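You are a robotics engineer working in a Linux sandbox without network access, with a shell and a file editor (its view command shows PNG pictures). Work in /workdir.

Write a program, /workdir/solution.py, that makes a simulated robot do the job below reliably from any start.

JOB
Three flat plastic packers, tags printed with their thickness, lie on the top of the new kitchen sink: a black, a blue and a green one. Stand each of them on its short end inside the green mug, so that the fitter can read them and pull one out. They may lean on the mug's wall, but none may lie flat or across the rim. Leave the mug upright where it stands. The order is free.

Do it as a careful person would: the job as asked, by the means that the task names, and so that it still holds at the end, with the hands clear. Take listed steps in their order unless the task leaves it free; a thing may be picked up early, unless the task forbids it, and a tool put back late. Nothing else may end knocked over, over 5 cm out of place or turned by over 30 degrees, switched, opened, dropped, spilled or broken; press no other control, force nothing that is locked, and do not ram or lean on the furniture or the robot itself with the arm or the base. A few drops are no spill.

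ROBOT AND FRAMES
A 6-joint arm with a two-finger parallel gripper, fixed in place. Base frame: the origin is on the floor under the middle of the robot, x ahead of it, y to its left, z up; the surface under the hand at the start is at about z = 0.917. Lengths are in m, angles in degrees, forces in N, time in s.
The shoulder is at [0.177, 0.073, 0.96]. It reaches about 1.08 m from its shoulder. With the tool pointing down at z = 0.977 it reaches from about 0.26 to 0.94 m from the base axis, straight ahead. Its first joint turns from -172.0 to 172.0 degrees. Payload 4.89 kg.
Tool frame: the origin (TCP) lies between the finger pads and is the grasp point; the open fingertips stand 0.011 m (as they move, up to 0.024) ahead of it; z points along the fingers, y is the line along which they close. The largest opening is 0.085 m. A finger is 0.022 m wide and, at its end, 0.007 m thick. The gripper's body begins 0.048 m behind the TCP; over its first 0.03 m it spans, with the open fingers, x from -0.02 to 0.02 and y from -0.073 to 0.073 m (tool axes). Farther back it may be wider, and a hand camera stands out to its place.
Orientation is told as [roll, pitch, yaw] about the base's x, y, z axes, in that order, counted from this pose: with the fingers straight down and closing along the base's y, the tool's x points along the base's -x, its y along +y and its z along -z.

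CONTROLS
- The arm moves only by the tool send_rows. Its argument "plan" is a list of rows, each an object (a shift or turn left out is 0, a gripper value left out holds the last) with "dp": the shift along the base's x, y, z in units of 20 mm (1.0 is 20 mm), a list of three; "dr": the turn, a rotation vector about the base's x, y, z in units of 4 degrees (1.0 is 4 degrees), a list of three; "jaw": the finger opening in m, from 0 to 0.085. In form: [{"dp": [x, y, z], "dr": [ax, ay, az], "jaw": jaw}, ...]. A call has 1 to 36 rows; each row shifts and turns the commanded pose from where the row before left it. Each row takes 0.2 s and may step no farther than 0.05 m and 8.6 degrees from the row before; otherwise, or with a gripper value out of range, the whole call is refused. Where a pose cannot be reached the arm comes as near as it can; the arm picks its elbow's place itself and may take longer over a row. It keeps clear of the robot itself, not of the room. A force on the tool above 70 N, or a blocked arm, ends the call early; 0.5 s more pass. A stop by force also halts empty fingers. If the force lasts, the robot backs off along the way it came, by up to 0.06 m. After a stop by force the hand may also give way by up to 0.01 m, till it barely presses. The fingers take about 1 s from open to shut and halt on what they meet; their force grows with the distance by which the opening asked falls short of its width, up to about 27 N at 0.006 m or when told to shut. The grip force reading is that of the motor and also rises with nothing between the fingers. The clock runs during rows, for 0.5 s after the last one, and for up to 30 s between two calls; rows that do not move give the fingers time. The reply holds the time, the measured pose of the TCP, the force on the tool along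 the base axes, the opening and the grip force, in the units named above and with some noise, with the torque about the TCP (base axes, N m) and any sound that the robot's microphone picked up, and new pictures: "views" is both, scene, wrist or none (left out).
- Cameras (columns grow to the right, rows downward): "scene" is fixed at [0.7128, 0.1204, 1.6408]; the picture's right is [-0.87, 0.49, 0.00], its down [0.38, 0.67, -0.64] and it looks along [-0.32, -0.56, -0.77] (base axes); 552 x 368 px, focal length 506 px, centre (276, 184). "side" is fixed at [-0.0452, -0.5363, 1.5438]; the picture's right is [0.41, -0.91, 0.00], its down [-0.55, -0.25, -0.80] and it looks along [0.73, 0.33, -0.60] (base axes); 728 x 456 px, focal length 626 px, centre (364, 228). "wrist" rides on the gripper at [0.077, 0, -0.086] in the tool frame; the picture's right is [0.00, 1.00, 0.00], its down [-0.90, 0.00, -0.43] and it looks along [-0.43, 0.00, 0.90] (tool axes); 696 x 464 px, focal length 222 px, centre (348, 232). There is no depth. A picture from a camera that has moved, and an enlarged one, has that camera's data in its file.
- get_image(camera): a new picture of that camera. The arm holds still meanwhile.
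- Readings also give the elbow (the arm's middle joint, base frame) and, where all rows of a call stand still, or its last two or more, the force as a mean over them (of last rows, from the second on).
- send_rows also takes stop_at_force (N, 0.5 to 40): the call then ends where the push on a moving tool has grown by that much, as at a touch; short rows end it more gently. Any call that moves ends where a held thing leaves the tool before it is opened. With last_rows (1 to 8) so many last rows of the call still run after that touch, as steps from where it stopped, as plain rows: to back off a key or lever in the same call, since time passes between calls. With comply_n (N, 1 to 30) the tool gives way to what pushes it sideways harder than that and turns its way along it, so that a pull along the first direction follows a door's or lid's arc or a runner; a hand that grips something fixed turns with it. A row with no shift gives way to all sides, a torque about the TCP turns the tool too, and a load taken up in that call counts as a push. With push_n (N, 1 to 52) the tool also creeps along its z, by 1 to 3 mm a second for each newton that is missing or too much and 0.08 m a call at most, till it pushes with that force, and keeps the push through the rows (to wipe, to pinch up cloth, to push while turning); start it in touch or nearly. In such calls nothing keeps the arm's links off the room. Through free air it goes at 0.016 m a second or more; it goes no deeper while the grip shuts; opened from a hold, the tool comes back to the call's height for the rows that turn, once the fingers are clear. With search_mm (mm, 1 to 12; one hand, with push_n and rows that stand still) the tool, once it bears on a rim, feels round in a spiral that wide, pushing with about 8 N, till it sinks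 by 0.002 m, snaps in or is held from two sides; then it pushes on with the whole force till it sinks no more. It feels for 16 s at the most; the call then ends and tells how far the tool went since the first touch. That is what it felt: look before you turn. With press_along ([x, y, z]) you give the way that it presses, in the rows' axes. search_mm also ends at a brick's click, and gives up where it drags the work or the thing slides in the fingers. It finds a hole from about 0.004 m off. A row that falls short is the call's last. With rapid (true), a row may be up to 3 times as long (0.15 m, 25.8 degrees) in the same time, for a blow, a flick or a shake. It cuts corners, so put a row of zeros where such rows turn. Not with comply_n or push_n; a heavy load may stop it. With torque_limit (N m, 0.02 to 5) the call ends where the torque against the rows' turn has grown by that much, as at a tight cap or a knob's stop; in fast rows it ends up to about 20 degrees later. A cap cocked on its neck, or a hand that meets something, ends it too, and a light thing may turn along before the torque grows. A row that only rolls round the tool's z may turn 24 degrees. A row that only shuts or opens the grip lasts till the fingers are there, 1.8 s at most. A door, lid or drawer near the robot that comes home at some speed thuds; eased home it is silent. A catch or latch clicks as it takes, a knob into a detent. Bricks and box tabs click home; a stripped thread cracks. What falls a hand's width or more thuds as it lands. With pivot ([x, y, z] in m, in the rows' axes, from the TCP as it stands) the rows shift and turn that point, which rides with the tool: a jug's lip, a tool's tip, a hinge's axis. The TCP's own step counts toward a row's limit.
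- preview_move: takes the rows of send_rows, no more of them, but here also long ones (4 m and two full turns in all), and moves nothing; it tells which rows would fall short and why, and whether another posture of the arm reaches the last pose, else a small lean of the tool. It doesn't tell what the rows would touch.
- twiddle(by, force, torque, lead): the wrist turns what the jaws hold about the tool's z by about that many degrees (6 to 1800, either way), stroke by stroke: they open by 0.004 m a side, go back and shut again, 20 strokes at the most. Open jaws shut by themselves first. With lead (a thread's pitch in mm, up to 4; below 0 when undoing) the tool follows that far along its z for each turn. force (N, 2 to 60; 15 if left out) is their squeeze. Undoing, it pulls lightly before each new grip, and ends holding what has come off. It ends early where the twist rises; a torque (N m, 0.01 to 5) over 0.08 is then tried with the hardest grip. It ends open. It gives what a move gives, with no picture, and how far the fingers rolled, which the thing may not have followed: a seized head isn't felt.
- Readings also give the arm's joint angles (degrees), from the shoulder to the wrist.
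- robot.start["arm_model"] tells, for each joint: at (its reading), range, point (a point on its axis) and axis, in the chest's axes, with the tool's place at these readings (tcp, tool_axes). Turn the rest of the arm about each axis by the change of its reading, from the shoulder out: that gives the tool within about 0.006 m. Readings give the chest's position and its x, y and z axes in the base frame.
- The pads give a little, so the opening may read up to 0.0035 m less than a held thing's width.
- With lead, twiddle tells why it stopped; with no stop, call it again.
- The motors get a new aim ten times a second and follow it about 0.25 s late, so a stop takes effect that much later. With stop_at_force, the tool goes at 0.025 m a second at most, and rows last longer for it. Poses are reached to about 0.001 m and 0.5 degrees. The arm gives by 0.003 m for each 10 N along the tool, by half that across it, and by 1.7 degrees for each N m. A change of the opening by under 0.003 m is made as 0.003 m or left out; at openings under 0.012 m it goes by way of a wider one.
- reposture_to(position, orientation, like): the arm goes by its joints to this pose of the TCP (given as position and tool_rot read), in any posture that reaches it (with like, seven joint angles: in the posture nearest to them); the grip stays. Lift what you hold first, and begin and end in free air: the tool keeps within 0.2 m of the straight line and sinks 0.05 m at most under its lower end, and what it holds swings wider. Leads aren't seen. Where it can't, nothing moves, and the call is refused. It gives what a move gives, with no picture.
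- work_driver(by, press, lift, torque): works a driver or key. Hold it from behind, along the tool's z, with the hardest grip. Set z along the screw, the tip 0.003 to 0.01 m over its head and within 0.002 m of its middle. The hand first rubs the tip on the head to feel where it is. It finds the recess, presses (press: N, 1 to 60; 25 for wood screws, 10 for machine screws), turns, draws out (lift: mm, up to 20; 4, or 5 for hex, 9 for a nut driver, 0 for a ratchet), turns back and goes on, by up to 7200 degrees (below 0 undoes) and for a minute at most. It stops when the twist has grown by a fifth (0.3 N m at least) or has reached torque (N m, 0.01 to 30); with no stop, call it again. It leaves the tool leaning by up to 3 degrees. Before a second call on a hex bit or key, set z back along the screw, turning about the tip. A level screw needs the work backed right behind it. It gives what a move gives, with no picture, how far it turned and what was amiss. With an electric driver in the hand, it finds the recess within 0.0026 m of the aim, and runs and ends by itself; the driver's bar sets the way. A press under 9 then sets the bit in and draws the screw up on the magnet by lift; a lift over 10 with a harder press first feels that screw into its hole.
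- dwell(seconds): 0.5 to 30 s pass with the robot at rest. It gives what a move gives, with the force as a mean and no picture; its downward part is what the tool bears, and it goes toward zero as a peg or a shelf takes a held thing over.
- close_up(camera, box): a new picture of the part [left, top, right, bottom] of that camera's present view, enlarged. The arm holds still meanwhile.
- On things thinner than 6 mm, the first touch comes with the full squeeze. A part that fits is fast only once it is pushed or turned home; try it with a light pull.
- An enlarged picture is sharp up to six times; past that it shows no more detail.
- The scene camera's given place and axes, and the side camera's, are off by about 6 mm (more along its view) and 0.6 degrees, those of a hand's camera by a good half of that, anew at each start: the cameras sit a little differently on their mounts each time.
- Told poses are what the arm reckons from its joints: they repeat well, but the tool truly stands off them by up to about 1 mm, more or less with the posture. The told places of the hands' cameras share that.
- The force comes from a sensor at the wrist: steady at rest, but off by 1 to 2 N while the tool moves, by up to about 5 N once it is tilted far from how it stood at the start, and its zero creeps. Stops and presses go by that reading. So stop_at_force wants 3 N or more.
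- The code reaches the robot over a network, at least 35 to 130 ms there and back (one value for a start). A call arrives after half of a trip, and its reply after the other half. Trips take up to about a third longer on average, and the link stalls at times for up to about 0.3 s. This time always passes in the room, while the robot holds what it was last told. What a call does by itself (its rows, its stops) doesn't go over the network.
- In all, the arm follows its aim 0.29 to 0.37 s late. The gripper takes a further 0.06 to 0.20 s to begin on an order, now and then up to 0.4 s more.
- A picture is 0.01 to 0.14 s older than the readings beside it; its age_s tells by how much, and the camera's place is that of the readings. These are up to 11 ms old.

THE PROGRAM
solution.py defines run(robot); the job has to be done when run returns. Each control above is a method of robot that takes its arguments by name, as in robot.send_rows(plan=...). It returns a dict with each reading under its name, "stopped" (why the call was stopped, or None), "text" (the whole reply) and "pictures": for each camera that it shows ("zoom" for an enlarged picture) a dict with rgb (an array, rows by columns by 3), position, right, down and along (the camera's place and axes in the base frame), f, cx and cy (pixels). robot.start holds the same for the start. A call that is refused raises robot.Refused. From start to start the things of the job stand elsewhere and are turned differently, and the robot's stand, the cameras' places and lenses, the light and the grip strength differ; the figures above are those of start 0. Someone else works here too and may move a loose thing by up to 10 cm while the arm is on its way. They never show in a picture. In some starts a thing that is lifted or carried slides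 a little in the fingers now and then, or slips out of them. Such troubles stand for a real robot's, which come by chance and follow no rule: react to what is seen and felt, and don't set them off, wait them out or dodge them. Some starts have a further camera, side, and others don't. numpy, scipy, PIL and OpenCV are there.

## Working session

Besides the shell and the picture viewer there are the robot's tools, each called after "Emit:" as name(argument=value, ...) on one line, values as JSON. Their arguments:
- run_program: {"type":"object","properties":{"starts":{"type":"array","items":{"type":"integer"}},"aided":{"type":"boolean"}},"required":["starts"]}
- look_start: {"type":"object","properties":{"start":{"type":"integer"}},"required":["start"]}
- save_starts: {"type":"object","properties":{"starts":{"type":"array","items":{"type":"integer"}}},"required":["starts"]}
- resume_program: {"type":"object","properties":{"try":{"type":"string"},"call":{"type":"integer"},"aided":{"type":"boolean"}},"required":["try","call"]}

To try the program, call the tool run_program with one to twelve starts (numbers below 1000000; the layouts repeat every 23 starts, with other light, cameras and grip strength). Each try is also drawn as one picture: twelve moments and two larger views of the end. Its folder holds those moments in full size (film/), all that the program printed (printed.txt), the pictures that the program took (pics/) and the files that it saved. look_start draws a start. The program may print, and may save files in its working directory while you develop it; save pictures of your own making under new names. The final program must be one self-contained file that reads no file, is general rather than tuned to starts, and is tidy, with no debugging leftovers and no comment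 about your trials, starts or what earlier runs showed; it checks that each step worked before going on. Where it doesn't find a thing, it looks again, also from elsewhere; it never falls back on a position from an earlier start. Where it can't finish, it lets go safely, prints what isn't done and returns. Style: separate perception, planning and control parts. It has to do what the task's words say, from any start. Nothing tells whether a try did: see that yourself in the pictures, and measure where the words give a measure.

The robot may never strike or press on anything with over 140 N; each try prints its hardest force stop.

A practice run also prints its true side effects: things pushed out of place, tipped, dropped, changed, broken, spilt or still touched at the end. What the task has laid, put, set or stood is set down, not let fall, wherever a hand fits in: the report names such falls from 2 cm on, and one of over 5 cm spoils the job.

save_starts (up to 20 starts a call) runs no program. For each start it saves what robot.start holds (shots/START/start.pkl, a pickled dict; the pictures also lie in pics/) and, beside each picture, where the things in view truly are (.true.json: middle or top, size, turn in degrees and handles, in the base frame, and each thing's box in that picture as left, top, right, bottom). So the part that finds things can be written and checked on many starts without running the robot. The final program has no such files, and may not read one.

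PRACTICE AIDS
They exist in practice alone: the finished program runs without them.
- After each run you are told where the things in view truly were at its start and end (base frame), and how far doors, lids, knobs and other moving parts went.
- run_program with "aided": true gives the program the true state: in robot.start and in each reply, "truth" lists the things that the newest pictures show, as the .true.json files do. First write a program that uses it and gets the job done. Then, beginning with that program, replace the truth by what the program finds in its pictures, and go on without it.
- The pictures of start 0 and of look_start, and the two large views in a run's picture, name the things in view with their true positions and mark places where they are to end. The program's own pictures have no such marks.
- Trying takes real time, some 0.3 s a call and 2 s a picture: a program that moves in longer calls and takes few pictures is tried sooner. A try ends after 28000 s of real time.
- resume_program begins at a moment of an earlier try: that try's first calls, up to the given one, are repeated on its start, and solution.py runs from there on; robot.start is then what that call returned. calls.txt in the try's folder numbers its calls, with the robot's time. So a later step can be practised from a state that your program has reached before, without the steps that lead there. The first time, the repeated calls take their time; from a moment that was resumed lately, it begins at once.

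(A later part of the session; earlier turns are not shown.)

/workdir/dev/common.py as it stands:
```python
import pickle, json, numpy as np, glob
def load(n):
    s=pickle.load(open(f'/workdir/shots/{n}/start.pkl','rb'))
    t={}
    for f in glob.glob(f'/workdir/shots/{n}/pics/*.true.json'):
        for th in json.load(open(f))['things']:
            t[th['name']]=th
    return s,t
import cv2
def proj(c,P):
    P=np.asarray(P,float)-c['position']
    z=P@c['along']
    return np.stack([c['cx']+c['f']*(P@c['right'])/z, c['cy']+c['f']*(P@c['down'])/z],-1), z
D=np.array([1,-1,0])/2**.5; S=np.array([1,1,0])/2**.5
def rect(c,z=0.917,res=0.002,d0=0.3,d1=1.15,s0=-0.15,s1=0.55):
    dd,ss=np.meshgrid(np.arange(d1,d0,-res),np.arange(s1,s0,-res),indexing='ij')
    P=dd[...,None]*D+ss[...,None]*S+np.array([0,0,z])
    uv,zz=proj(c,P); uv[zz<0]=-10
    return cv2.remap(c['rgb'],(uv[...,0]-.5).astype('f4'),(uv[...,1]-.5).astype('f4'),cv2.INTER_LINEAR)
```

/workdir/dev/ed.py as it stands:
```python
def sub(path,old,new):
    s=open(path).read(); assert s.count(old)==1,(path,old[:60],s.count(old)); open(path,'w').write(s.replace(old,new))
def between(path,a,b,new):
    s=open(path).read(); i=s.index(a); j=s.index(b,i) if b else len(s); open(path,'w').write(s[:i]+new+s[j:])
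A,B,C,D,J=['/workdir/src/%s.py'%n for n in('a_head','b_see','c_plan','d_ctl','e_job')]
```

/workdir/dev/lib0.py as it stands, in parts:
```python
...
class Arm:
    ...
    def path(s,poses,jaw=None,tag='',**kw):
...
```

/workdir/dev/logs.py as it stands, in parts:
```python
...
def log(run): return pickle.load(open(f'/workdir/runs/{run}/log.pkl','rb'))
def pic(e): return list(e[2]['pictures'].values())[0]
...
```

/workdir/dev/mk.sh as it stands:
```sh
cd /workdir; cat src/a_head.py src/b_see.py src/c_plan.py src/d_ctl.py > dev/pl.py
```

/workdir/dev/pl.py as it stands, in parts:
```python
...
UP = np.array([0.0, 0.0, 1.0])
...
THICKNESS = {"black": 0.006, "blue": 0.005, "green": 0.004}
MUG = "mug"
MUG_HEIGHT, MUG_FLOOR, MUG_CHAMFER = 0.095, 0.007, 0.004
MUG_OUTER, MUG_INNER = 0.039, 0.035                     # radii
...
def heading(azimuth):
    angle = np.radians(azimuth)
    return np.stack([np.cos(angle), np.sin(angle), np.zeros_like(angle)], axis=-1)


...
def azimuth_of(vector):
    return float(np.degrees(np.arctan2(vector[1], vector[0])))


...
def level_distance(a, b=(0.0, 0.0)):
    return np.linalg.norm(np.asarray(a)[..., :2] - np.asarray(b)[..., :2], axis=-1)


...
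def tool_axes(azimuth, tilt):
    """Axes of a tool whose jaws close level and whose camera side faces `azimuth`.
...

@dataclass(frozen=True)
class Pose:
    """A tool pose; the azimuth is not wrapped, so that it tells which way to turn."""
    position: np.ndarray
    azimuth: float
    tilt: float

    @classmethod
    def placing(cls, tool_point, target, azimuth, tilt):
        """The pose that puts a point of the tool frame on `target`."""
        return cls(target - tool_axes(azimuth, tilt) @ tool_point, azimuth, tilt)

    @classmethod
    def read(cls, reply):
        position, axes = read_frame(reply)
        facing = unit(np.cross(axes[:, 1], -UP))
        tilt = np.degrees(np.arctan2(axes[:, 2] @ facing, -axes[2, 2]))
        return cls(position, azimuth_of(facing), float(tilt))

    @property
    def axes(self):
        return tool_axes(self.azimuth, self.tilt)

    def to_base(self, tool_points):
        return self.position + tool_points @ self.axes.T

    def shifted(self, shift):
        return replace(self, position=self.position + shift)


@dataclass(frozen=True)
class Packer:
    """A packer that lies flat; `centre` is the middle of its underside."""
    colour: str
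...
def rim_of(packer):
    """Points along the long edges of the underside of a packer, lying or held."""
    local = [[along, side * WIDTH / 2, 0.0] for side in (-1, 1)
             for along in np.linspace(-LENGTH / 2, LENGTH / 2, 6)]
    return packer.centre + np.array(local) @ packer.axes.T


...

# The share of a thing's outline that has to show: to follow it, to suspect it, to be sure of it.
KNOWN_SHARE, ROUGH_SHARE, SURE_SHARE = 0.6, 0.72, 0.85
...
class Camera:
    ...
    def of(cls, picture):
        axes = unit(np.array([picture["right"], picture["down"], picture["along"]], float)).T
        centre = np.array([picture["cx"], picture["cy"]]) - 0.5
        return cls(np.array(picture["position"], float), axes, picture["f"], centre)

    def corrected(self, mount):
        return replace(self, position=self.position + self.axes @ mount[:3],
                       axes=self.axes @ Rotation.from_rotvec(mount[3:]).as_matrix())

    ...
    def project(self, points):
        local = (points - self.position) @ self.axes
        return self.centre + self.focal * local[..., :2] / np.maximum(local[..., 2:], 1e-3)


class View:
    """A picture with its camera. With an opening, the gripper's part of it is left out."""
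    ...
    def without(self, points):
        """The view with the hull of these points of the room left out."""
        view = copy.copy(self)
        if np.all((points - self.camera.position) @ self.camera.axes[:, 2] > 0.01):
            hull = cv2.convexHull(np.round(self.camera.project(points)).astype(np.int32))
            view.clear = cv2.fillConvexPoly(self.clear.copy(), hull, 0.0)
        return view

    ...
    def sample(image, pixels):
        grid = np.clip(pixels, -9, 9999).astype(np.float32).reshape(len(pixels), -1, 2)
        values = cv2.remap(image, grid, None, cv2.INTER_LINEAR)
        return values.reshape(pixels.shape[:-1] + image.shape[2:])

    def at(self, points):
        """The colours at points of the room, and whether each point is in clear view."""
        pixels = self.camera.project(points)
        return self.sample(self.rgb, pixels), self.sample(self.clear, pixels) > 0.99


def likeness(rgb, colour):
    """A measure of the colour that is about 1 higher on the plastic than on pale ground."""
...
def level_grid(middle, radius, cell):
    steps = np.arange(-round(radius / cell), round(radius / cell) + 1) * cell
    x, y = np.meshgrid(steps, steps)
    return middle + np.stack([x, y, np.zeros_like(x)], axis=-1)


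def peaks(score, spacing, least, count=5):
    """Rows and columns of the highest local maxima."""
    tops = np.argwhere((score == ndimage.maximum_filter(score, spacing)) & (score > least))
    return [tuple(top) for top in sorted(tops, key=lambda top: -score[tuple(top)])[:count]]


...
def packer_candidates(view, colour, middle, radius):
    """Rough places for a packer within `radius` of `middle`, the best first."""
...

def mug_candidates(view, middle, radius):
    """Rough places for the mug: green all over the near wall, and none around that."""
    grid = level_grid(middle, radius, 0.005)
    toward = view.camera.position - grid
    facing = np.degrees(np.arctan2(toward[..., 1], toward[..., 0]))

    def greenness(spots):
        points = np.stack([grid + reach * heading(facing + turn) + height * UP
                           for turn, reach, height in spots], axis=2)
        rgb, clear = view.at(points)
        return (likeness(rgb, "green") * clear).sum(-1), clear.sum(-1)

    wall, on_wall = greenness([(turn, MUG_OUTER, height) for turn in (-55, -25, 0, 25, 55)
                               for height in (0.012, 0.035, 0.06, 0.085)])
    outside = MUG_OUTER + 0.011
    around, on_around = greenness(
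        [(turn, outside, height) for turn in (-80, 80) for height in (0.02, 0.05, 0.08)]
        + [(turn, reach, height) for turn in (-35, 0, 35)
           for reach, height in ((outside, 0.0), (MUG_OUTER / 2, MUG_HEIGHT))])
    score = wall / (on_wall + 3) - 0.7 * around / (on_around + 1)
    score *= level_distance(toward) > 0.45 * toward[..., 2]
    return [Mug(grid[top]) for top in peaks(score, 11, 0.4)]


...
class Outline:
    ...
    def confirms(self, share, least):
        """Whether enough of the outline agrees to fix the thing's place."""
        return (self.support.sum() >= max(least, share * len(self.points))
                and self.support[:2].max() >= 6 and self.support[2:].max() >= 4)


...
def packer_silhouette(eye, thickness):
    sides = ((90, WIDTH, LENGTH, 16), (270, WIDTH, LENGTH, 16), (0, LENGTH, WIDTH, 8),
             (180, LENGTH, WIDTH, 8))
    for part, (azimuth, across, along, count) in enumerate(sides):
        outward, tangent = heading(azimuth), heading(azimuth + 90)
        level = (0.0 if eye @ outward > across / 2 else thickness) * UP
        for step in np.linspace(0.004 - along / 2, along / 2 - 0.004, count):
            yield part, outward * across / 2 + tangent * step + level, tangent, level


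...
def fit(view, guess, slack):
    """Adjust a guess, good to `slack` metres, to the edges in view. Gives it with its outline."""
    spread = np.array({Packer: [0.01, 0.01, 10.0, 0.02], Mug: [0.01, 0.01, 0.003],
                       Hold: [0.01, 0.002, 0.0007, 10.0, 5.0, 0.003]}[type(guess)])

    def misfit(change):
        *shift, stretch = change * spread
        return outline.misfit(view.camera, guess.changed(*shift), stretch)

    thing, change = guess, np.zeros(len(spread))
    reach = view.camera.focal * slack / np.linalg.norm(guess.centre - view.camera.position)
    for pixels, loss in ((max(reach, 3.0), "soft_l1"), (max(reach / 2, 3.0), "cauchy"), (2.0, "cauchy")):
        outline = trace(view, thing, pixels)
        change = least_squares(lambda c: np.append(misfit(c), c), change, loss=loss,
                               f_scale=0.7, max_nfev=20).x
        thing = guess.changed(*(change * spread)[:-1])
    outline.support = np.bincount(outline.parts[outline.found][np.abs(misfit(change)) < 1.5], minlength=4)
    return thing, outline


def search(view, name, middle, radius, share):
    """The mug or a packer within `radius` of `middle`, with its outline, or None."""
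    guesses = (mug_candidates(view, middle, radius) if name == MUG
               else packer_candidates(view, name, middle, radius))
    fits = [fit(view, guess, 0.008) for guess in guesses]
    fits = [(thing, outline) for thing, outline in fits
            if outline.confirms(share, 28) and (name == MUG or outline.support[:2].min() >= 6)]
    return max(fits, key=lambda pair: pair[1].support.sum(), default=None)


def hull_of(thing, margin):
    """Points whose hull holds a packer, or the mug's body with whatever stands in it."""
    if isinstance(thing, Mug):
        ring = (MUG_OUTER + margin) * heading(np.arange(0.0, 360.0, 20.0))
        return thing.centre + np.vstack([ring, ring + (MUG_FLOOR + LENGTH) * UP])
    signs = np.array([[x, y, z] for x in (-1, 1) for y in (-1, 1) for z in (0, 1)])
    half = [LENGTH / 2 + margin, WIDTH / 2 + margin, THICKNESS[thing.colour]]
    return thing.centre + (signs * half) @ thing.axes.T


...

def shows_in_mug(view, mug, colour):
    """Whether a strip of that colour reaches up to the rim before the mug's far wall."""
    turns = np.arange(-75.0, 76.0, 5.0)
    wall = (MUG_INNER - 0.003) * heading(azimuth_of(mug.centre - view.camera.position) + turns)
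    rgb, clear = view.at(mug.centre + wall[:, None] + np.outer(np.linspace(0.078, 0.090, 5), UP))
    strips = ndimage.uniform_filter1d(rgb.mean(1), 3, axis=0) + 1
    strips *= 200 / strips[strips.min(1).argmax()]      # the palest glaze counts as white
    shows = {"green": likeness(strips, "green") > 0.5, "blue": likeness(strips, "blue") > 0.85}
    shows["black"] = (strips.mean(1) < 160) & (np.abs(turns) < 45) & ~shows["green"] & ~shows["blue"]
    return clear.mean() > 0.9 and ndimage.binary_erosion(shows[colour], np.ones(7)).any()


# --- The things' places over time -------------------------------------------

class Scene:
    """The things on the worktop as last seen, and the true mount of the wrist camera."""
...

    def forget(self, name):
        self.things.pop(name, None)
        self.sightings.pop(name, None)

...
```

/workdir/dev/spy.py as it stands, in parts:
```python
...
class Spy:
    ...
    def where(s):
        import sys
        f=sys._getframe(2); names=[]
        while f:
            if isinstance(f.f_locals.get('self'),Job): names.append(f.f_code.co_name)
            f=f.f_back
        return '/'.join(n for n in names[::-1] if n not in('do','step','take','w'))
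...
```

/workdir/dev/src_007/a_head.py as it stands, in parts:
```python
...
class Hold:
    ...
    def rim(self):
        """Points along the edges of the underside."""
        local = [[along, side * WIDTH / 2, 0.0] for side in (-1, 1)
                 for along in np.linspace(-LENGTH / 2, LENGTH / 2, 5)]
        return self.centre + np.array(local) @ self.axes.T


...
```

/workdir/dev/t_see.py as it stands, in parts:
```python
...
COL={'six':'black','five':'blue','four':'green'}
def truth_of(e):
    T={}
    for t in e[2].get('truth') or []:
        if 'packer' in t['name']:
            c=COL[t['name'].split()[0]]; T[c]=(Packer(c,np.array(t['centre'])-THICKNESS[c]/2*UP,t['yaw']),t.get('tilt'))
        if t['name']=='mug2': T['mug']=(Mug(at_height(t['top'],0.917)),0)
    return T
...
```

```bash
cd /workdir && grep -h "slide_aside" runs/008_start13/log.txt runs/007_start8/log.txt | cut -c1-160; PYTHONPATH=dev python3 - <<'E'
from ed import *
# ---- head
sub(A,'''@dataclass(frozen=True)
class Hold:''','''@dataclass(frozen=True)
class Upright:
    """A fallen packer that stands on a long edge or on an end, as its `height` tells.

    `base` is the middle of that edge, and `azimuth` its direction.
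    """
    colour: str
    base: np.ndarray
    azimuth: float
    height: float
    lean: float = 0.0

    @property
    def rising(self):
        return -tool_axes(self.azimuth + 90, self.lean)[:, 2]

    @property
    def centre(self):
        return self.base + self.rising * self.height / 2

    @property
    def axes(self):
        along = heading(self.azimuth)
        x, y = (self.rising, along) if self.height == LENGTH else (along, self.rising)
        return np.column_stack([x, y, np.cross(x, y)])

    def changed(self, x, y, turn, lean):
        return replace(self, base=self.base + [x, y, 0.0], azimuth=self.azimuth + turn,
                       lean=self.lean + lean)


@dataclass(frozen=True)
class Hold:''')
sub(A,'"""Points along the long edges of the underside of a packer, lying or held."""','"""Points along the long edges of a packer\'s underside."""')
# ---- see
sub(B,'''def mug_candidates(view, middle, radius):''','''def upright_candidates(view, colour, middle, radius):
    """Rough places for a packer that does not lie flat."""
    grid = level_grid(middle, radius, 0.005)
    measure = np.where(view.clear, likeness(view.rgb, colour), np.nan).astype(np.float32)
    inside = np.array([[x, y, 0.0] for x in (-0.04, -0.02, 0.02, 0.04) for y in (-0.007, 0.007)])
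    pairs = np.vstack([np.stack([inside, inside * [1, 3.3, 1]], 1),
                       np.stack([inside, inside * [1.5, 1, 1]], 1)[[0, 1, -2, -1]]])
    shapes = [Upright(colour, np.zeros(3), azimuth, height)
              for height in (WIDTH, LENGTH) for azimuth in np.arange(0.0, 180.0, 12.0)]
    scores = []
    for shape in shapes:
        points = grid[:, :, None, None] + shape.centre + pairs @ shape.axes.T
        contrasts = view.sample(measure, view.camera.project(points)) @ [1, -1]
        scores.append(np.nansum(np.clip(contrasts, -1, 1.1), -1) / len(pairs))
    return [replace(shapes[np.argmax([score[top] for score in scores])], base=grid[top])
            for top in peaks(np.max(scores, 0), 5, 0.3)]


def mug_candidates(view, middle, radius):''')
sub(B,"level = (0.0 if eye @ outward > across / 2 else thickness) * UP","level = (0.0 if (eye @ outward > across / 2) == (eye[2] > 0) else thickness) * UP")
sub(B,'''    spread = np.array({Packer: [0.01, 0.01, 10.0, 0.02], Mug: [0.01, 0.01, 0.003],
                       Hold: [0.01, 0.002, 0.0007, 10.0, 5.0, 0.003]}[type(guess)])
''','''    spread = np.array(SPREADS[type(guess)])
''')
sub(B,'''# The share of''','''# How far a fit may stray: the arguments of each kind's `changed`, then a relative stretch.
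SPREADS = {Packer: [0.01, 0.01, 10.0, 0.02], Upright: [0.01, 0.01, 10.0, 5.0, 0.003],
           Hold: [0.01, 0.002, 0.0007, 10.0, 5.0, 0.003], Mug: [0.01, 0.01, 0.003]}

# The share of''')
between(B,"def search(view","def hull_of",'''def best_fit(view, guesses, share):
    """The guess that fits best and shows that share of its outline, with the outline, or None."""
    fits = [fit(view, guess, 0.008) for guess in guesses]
    fits = [(thing, outline) for thing, outline in fits if outline.confirms(share, 28)
            and (isinstance(thing, Mug) or outline.support[:2].min() >= 6)]
    return max(fits, key=lambda pair: pair[1].support.sum(), default=None)


def search(view, name, middle, radius, share):
    """The mug or a flat packer within `radius` of `middle`, with its outline, or None."""
    guesses = (mug_candidates(view, middle, radius) if name == MUG
               else packer_candidates(view, name, middle, radius))
    return best_fit(view, guesses, share)


''')
between(B,"def shows_in_mug(","# --- The things' places",'''def shows_in_mug(view, mug, colour):
    """Whether a strip of that colour stands in the mug and hides a part of its far rim."""
    far = azimuth_of(mug.centre - view.camera.position)
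    wall = mug.centre + MUG_INNER * heading(far + np.arange(-75.0, 76.0, 5.0))
    rgb, clear = view.at(wall[:, None] + np.outer(MUG_HEIGHT + np.linspace(-0.016, 0.001, 14), UP))
    strips = ndimage.uniform_filter1d(rgb[:, :8].mean(1), 3, axis=0) + 1
    white = strips[strips.min(1).argmax()] / 200
    shows = {name: likeness(strips / white, name) > least
             for name, least in (("green", 0.5), ("blue", 0.85))}
    light = (rgb / white).min(2).max(1)
    shows["black"] = (light < 0.6 * light.max()) & ~shows["green"] & ~shows["blue"]
    return clear.mean() > 0.9 and ndimage.binary_erosion(shows[colour], np.ones(7)).any()


''')
sub(B,'''    def forget(self, name):''','''    def find_upright(self, view, colour):
        view = view.without(hull_of(self.mug, 0.003))
        found = best_fit(view, upright_candidates(view, colour, self.middle, 0.3), SURE_SHARE)
        return found and found[0]

    def forget(self, name):''')
E
sh dev/mk.sh; cat > dev/t_z.py <<'E'
import sys,re; sys.path.insert(0,'/workdir/dev')
from t_see import *
from common import load
D=pickle.load(open('dev/inmug.pkl','rb')); R={}
for r,k,tag,p,m,mug,inside in D:
    view=View(p,Camera.of(p).corrected(m),0.085)
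    R.setdefault(('stand' in tag,inside,bool(shows_in_mug(view,mug,'black'))),[]).append((r,k))
for k,v in sorted(R.items()): print('stand,inside,shown',k,len(v),v[:3])
for r,c,ks in (('009_start0','green',None),('009_start21','black',None),('009_start10','blue',None),('009_start22','black',[30,31])):
    L=log(r); m=pickle.load(open(f'/workdir/runs/{r}/mount.pkl','rb')); T={}; sc=Scene(load(0)[0]); sc.mount=m; n=0; seen=set()
    for k,e in enumerate(L):
        T.update(truth_of(e))
        if 'mug' not in T: continue
        if k<3: sc.middle=np.mean([T[x][0].centre for x in THICKNESS if x in T],0)
        sc.things={'mug':T['mug'][0]}
        key=tuple(np.round(e[1]['position'],2))
        if 'wrist' in e[2]['pictures'] and 'account' in e[0] and c in T and T[c][0].centre[2]>0.922 and level_distance(T[c][0].centre,sc.mug.centre)>0.04 and key not in seen:
            seen.add(key); v=sc.view(pic(e),0.085); t0=time.time(); u=sc.find_upright(v,c)
            print(r,k,e[0][20:50],'%.1fs'%(time.time()-t0),u and (u.centre.round(3),round(u.azimuth),u.height,round(u.lean)),T[c][0].centre,T[c][0].azimuth,[t for t in e[2]['truth'] if COL.get(t['name'].split()[0])==c and 0])
E
python3 dev/t_z.py
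```

```text
75 slide_aside send_ 18 153.3 [0.645, -0.4076, 0.9824] [0.1, -0.2, 40.3] F [0.0, -0.3, 0.2] w 0.0381 0.1  
76 slide_aside/still_there/look picture 17
77 slide_aside send_ 1 154.7 [0.645, -0.4076, 0.9823] [0.1, -0.2, 40.3] F [0.0, -0.1, 0.2] w 0.0118 0.0  
78 slide_aside send_ 21 159.4 [0.6454, -0.408, 0.9468] [0.1, -0.2, 40.3] F [0.2, -0.3, 0.7] w 0.0118 0.1 stopped in row 21: the force on the tool changed by as 
79 slide_aside send_ 19 163.9 [0.6073, -0.3616, 0.9468] [-0.1, -0.1, 40.4] F [1.0, -2.2, 6.5] w 0.0118 0.2  
80 slide_aside send_ 6 165.7 [0.6067, -0.3609, 0.978] [0.1, -0.2, 40.3] F [0.1, -0.1, -0.2] w 0.0118 0.0  
stand,inside,shown (False, np.False_, False) 38 [('008_start21', 11), ('008_start21', 20), ('009_start1', 12)]
stand,inside,shown (False, np.True_, False) 5 [('009_start10', 67), ('009_start12', 43), ('009_start19', 48)]
stand,inside,shown (False, np.True_, True) 14 [('007_start14', 69), ('008_start21', 29), ('008_start21', 39)]
stand,inside,shown (True, np.False_, False) 60 [('006_start0', 8), ('006_start0', 14), ('006_start6', 8)]
stand,inside,shown (True, np.True_, False) 1 [('009_start6', 35)]
stand,inside,shown (True, np.True_, True) 28 [('006_start0', 23), ('006_start6', 22), ('007_start1', 24)]
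009_start0 8 overview/look_from/look 0.9s (array([ 0.629, -0.317,  0.931]), 58, 0.028, -2) [ 0.629 -0.319  0.929] -122.0 []
009_start0 10 overview/look_from/look 1.0s (array([ 0.629, -0.317,  0.931]), 58, 0.028, -2) [ 0.629 -0.319  0.929] -122.0 []
009_start21 28 overview/look_from/look 1.0s None [ 0.615 -0.564  0.928] -95.0 []
009_start21 29 look_into_mug/look_from/look 0.9s None [ 0.615 -0.564  0.928] -95.0 []
009_start21 31 overview/look_from/look 1.0s None [ 0.615 -0.564  0.928] -95.0 []
009_start21 34 overview/look_from/look 1.0s None [ 0.615 -0.564  0.928] -95.0 []
009_start21 58 overview/look_from/look 1.7s None [ 0.615 -0.564  0.928] -95.0 []
009_start10 27 overview/look_from/look 0.9s None [ 0.576  -0.576   0.9265] 109.0 []
009_start10 28 look_into_mug/look_from/look 0.9s None [ 0.576  -0.576   0.9265] 109.0 []
009_start10 63 look_around/look_from/look 0.7s None [ 0.575  -0.575   0.9265] 110.0 []
009_start10 65 look_around/look_from/look 0.8s None [ 0.575  -0.575   0.9265] 110.0 []
009_start10 66 look_into_mug/look_from/look 0.9s None [ 0.575  -0.575   0.9265] 110.0 []
009_start10 68 look_into_mug/look_from/look 1.0s None [ 0.575  -0.575   0.9265] 110.0 []
009_start22 30 overview/look_from/look 1.0s None [ 0.591 -0.432  0.964] -35.0 []
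009_start22 31 look_into_mug/look_from/look 0.9s None [ 0.591 -0.432  0.964] -35.0 []
```

```bash
cd /workdir && ls -la . src dev runs | head -120 && wc -l src/*.py
```

```text
.:
total 104
drwxr-xr-x  8 agent agent  4096 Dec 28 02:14 .
drwxr-xr-x 22 root  root   4096 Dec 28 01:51 ..
drwxr-xr-x  3 agent agent  4096 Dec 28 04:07 dev
drwxr-xr-x  2 agent agent  4096 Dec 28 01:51 pics
drwxr-xr-x 52 agent agent  4096 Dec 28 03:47 runs
drwxr-xr-x 42 agent agent  4096 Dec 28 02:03 shots
-rw-r--r--  1 agent agent 70575 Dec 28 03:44 solution.py
drwxr-xr-x  2 agent agent  4096 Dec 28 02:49 src
drwxr-xr-x  3 agent agent  4096 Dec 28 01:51 start0

dev:
total 163032
drwxr-xr-x 3 agent agent      4096 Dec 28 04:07 .
drwxr-xr-x 8 agent agent      4096 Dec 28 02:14 ..
-rw-r--r-- 1 agent agent      4254 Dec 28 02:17 aided_job.py
-rw-r--r-- 1 agent agent       104 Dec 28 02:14 build.sh
-rw-r--r-- 1 agent agent       847 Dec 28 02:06 common.py
-rw-r--r-- 1 agent agent       123 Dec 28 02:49 dev.sh
-rw-r--r-- 1 agent agent       943 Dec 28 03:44 drop.py
-rw-r--r-- 1 agent agent       366 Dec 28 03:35 ed.py
-rw-r--r-- 1 agent agent    775654 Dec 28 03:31 false.pkl
-rw-r--r-- 1 agent agent 141574803 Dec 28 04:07 inmug.pkl
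-rw-r--r-- 1 agent agent      2262 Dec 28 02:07 lib0.py
-rw-r--r-- 1 agent agent       571 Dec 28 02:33 logs.py
-rw-r--r-- 1 agent agent   2543655 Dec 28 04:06 m.png
-rw-r--r-- 1 agent agent   3077425 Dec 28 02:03 m_scene0.png
-rw-r--r-- 1 agent agent   3083760 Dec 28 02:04 m_scene1.png
-rw-r--r-- 1 agent agent   2967915 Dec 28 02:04 m_side0.png
-rw-r--r-- 1 agent agent   3128070 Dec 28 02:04 m_side1.png
-rw-r--r-- 1 agent agent   3103544 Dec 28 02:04 m_wrist0.png
-rw-r--r-- 1 agent agent   3103995 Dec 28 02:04 m_wrist1.png
-rw-r--r-- 1 agent agent        83 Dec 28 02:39 mk.sh
-rw-r--r-- 1 agent agent       410 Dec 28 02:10 mont.py
-rw-r--r-- 1 agent agent      1310 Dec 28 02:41 mounts.pkl
-rw-r--r-- 1 agent agent     54085 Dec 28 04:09 pl.py
-rw-r--r-- 1 agent agent   2583999 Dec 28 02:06 r.png
-rw-r--r-- 1 agent agent      2931 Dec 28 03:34 spy.py
drwxr-xr-x 2 agent agent      4096 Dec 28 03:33 src_007
-rw-r--r-- 1 agent agent       859 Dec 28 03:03 sum.py
-rw-r--r-- 1 agent agent       652 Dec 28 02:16 t2.py
-rw-r--r-- 1 agent agent      2080 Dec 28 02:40 t_cal.py
-rw-r--r-- 1 agent agent      1660 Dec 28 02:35 t_col.py
-rw-r--r-- 1 agent agent      1579 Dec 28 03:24 t_false.py
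-rw-r--r-- 1 agent agent       567 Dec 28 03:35 t_in.py
-rw-r--r-- 1 agent agent      1753 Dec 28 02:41 t_mug.py
-rw-r--r-- 1 agent agent      2157 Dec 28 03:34 t_plan.py
-rw-r--r-- 1 agent agent      1880 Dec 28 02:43 t_scene.py
-rw-r--r-- 1 agent agent      1378 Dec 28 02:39 t_see.py
-rw-r--r-- 1 agent agent       450 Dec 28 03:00 t_shots.py
-rw-r--r-- 1 agent agent      1361 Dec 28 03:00 t_track.py
-rw-r--r-- 1 agent agent       905 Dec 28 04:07 t_x.py
-rw-r--r-- 1 agent agent       465 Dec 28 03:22 t_y.py
-rw-r--r-- 1 agent agent      1410 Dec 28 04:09 t_z.py
-rw-r--r-- 1 agent agent       383 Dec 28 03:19 v.py
-rw-r--r-- 1 agent agent    793811 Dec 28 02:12 z.png

runs:
total 208
drwxr-xr-x 52 agent agent 4096 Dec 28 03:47 .
drwxr-xr-x  8 agent agent 4096 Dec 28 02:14 ..
drwxr-xr-x  4 agent agent 4096 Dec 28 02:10 003_start0
drwxr-xr-x  4 agent agent 4096 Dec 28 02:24 004_start0
drwxr-xr-x  4 agent agent 4096 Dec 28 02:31 005_start10
drwxr-xr-x  4 agent agent 4096 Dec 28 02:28 005_start11
drwxr-xr-x  4 agent agent 4096 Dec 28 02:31 005_start12
drwxr-xr-x  4 agent agent 4096 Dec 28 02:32 005_start13
drwxr-xr-x  4 agent agent 4096 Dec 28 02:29 005_start14
drwxr-xr-x  4 agent agent 4096 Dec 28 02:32 005_start2
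drwxr-xr-x  4 agent agent 4096 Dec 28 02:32 005_start3
drwxr-xr-x  4 agent agent 4096 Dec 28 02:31 005_start4
drwxr-xr-x  4 agent agent 4096 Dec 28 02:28 005_start6
drwxr-xr-x  4 agent agent 4096 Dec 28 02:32 005_start7
drwxr-xr-x  4 agent agent 4096 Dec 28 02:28 005_start8
drwxr-xr-x  4 agent agent 4096 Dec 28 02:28 005_start9
drwxr-xr-x  4 agent agent 4096 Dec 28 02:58 006_start0
drwxr-xr-x  4 agent agent 4096 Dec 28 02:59 006_start6
drwxr-xr-x  4 agent agent 4096 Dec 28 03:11 007_start1
drwxr-xr-x  4 agent agent 4096 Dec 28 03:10 007_start10
drwxr-xr-x  4 agent agent 4096 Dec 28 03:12 007_start11
drwxr-xr-x  4 agent agent 4096 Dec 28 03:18 007_start14
drwxr-xr-x  4 agent agent 4096 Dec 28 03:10 007_start15
drwxr-xr-x  4 agent agent 4096 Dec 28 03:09 007_start20
drwxr-xr-x  4 agent agent 4096 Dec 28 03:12 007_start5
drwxr-xr-x  4 agent agent 4096 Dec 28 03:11 007_start7
drwxr-xr-x  4 agent agent 4096 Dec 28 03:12 007_start8
drwxr-xr-x  4 agent agent 4096 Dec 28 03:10 007_start9
drwxr-xr-x  4 agent agent 4096 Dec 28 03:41 008_start12
drwxr-xr-x  4 agent agent 4096 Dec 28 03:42 008_start13
drwxr-xr-x  4 agent agent 4096 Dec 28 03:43 008_start14
drwxr-xr-x  4 agent agent 4096 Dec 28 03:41 008_start16
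drwxr-xr-x  4 agent agent 4096 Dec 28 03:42 008_start17
drwxr-xr-x  4 agent agent 4096 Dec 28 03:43 008_start18
drwxr-xr-x  4 agent agent 4096 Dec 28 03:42 008_start19
drwxr-xr-x  4 agent agent 4096 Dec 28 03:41 008_start2
drwxr-xr-x  4 agent agent 4096 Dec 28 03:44 008_start21
drwxr-xr-x  4 agent agent 4096 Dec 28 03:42 008_start22
drwxr-xr-x  4 agent agent 4096 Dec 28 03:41 008_start3
drwxr-xr-x  4 agent agent 4096 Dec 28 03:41 008_start4
drwxr-xr-x  4 agent agent 4096 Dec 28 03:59 009_start0
drwxr-xr-x  4 agent agent 4096 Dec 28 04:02 009_start1
drwxr-xr-x  4 agent agent 4096 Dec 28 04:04 009_start10
drwxr-xr-x  4 agent agent 4096 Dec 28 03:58 009_start12
drwxr-xr-x  4 agent agent 4096 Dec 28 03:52 009_start16
drwxr-xr-x  4 agent agent 4096 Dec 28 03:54 009_start17
drwxr-xr-x  4 agent agent 4096 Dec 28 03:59 009_start19
drwxr-xr-x  4 agent agent 4096 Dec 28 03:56 009_start2
drwxr-xr-x  4 agent agent 4096 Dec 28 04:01 009_start21
drwxr-xr-x  4 agent agent 4096 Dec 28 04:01 009_start22
drwxr-xr-x  4 agent agent 4096 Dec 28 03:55 009_start4
drwxr-xr-x  4 agent agent 4096 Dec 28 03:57 009_start6

src:
total 80
drwxr-xr-x 2 agent agent  4096 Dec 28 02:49 .
drwxr-xr-x 8 agent agent  4096 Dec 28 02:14 ..
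-rw-r--r-- 1 agent agent  7999 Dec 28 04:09 a_head.py
-rw-r--r-- 1 agent agent 23084 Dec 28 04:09 b_see.py
-rw-r--r-- 1 agent agent 19956 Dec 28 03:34 c_plan.py
  232 src/a_head.py
  473 src/b_see.py
  410 src/c_plan.py
   81 src/d_ctl.py
  338 src/e_job.py
 1534 total
```

```bash
cd /workdir && cat src/a_head.py
```

```text
"""Stand three flat packers on their short ends inside the green mug.

Each packer is pinched across its width close to one end, with the hand tilted.
Pitching the hand the other way hangs the packer foot down. It is lowered until
it touches the mug's floor and left leaning on the far side, print to the front.

Parts: shared geometry, perception, planning, control, and the job itself.
Lengths are in metres and angles in degrees, in the robot's base frame.
"""
import copy
from dataclasses import dataclass, field, replace

import cv2
import numpy as np
from scipy import ndimage
from scipy.optimize import least_squares
from scipy.spatial.transform import Rotation

# =============================================================================
# Shared geometry
# =============================================================================

UP = np.array([0.0, 0.0, 1.0])
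TOOL_DOWN = np.diag([-1.0, 1.0, -1.0])

WORKTOP = 0.917         # nominal height; refined by sight and by touch
HEADROOM = 0.45         # free height over the worktop below the wall cabinets
CABINET_RANGE = 0.57    # the cabinets are at least this far from the base axis

LENGTH, WIDTH = 0.100, 0.028
THICKNESS = {"black": 0.006, "blue": 0.005, "green": 0.004}

MUG = "mug"
MUG_HEIGHT, MUG_FLOOR, MUG_CHAMFER = 0.095, 0.007, 0.004
MUG_OUTER, MUG_INNER = 0.039, 0.035                     # radii
MUG_BASE, MUG_LIP, MUG_FLARE = 0.0364, 0.0372, 0.032    # radii of the green glaze; wall slope
BOW_OUT, BOW_UP, BOW_RADIUS, BOW_TUBE = 0.042, 0.052, 0.029, 0.008     # the handle, as a ring

FINGER_WIDTH, FINGER_THICKNESS = 0.022, 0.007
FULL_OPENING = 0.085
GRASP_INSET = 0.010     # from a packer's end to the fingertip edges


def unit(vector):
    return vector / np.linalg.norm(vector, axis=-1, keepdims=True)


def heading(azimuth):
    angle = np.radians(azimuth)
    return np.stack([np.cos(angle), np.sin(angle), np.zeros_like(angle)], axis=-1)


def turned_axes(azimuth):
    return np.column_stack([heading(azimuth), heading(azimuth + 90), UP])


def azimuth_of(vector):
    return float(np.degrees(np.arctan2(vector[1], vector[0])))


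def wrap(angle, period=360.0):
    return (angle + period / 2) % period - period / 2


def level_distance(a, b=(0.0, 0.0)):
    return np.linalg.norm(np.asarray(a)[..., :2] - np.asarray(b)[..., :2], axis=-1)


def at_height(point, z):
    return np.array([point[0], point[1], z])


def tool_axes(azimuth, tilt):
    """Axes of a tool whose jaws close level and whose camera side faces `azimuth`.

    At tilt 0 the fingers point down; a positive tilt swings them toward the camera side.
    """
    sin, cos = np.sin(np.radians(tilt)), np.cos(np.radians(tilt))
    x, z = cos * heading(azimuth) + sin * UP, sin * heading(azimuth) - cos * UP
    return np.column_stack([x, np.cross(z, x), z])


def read_frame(reply):
    """Position and axes of the tool in a reply of the robot."""
    turn = Rotation.from_euler("xyz", reply["tool_rot"], degrees=True).as_matrix()
    return np.array(reply["position"], float), turn @ TOOL_DOWN


def fingertip_edge(opening):
    """Tool-frame middle between the fingertip edges that face away from the camera."""
    link, splay = 0.0575, 0.037
    ahead = 0.011 - np.sqrt(link ** 2 - splay ** 2)
    ahead += np.sqrt(link ** 2 - (splay - (FULL_OPENING - opening) / 2) ** 2)
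    return np.array([-FINGER_WIDTH / 2, 0.0, ahead])


@dataclass(frozen=True)
class Pose:
    """A tool pose; the azimuth is not wrapped, so that it tells which way to turn."""
    position: np.ndarray
    azimuth: float
    tilt: float

    @classmethod
    def placing(cls, tool_point, target, azimuth, tilt):
        """The pose that puts a point of the tool frame on `target`."""
        return cls(target - tool_axes(azimuth, tilt) @ tool_point, azimuth, tilt)

    @classmethod
    def read(cls, reply):
        position, axes = read_frame(reply)
        facing = unit(np.cross(axes[:, 1], -UP))
        tilt = np.degrees(np.arctan2(axes[:, 2] @ facing, -axes[2, 2]))
        return cls(position, azimuth_of(facing), float(tilt))

    @property
    def axes(self):
        return tool_axes(self.azimuth, self.tilt)

    def to_base(self, tool_points):
        return self.position + tool_points @ self.axes.T

    def shifted(self, shift):
        return replace(self, position=self.position + shift)


@dataclass(frozen=True)
class Packer:
    """A packer that lies flat; `centre` is the middle of its underside."""
    colour: str
    centre: np.ndarray
    azimuth: float

    @property
    def axes(self):
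        return turned_axes(self.azimuth)

    def changed(self, x, y, turn):
        return replace(self, centre=self.centre + [x, y, 0.0], azimuth=self.azimuth + turn)

    def differs(self, other, shift, turn):
        return (level_distance(self.centre, other.centre) > shift
                or abs(wrap(self.azimuth - other.azimuth, 180)) > turn)

    def gap_to(self, points):
        """Level distance of points from the packer's outline."""
        beyond = np.abs((points - self.centre) @ self.axes[:, :2]) - [LENGTH / 2, WIDTH / 2]
        return np.linalg.norm(np.maximum(beyond, 0), axis=-1)


@dataclass(frozen=True)
class Upright:
    """A fallen packer that stands on a long edge or on an end, as its `height` tells.

    `base` is the middle of that edge, and `azimuth` its direction.
    """
    colour: str
    base: np.ndarray
    azimuth: float
    height: float
    lean: float = 0.0

    @property
    def rising(self):
        return -tool_axes(self.azimuth + 90, self.lean)[:, 2]

    @property
    def centre(self):
        return self.base + self.rising * self.height / 2

    @property
    def axes(self):
        along = heading(self.azimuth)
        x, y = (self.rising, along) if self.height == LENGTH else (along, self.rising)
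        return np.column_stack([x, y, np.cross(x, y)])

    def changed(self, x, y, turn, lean):
        return replace(self, base=self.base + [x, y, 0.0], azimuth=self.azimuth + turn,
                       lean=self.lean + lean)


@dataclass(frozen=True)
class Hold:
    """A packer in the hand, in the tool frame.

    `centre` is the middle of its underside. `angle` lies between the fingers and
    the packer's length, counted toward the camera. `skew` turns it in its own plane.
    """
    colour: str
    centre: np.ndarray
    angle: float
    skew: float

    @property
    def axes(self):
        sin, cos = np.sin(np.radians(self.angle)), np.cos(np.radians(self.angle))
        square = np.array([[sin, 0.0, cos], [0.0, -1.0, 0.0], [cos, 0.0, -sin]])
        return square @ turned_axes(self.skew)

    @property
    def foot(self):
        """The point of the underside's free edge that hangs below the middle."""
        return self.centre + self.axes[:, 0] * [1, 0, 1] * LENGTH / 2

    def changed(self, slide, aside, rise, pivot, skew):
        """The hold after the packer has shifted along its own axes and swung about the pinch."""
        lever = np.array([LENGTH / 2 - GRASP_INSET, 0.0, 0.0])
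        pinch = self.centre + self.axes @ ([slide, aside, rise] - lever)
        swung = replace(self, angle=self.angle + pivot, skew=self.skew + skew)
        return replace(swung, centre=pinch + swung.axes @ lever)


@dataclass(frozen=True)
class Mug:
    """The upright mug: the middle of its base, and the azimuths where its handle may be."""
    centre: np.ndarray
    handle: np.ndarray = field(default_factory=lambda: np.arange(0.0, 360.0, 10.0))
    colour = "green"
    axes = np.eye(3)

    def changed(self, x, y):
        return replace(self, centre=self.centre + [x, y, 0.0])

    def differs(self, other, shift, turn=None):
        return level_distance(self.centre, other.centre) > shift


def rim_of(packer):
    """Points along the long edges of a packer's underside."""
    local = [[along, side * WIDTH / 2, 0.0] for side in (-1, 1)
             for along in np.linspace(-LENGTH / 2, LENGTH / 2, 6)]
    return packer.centre + np.array(local) @ packer.axes.T
```

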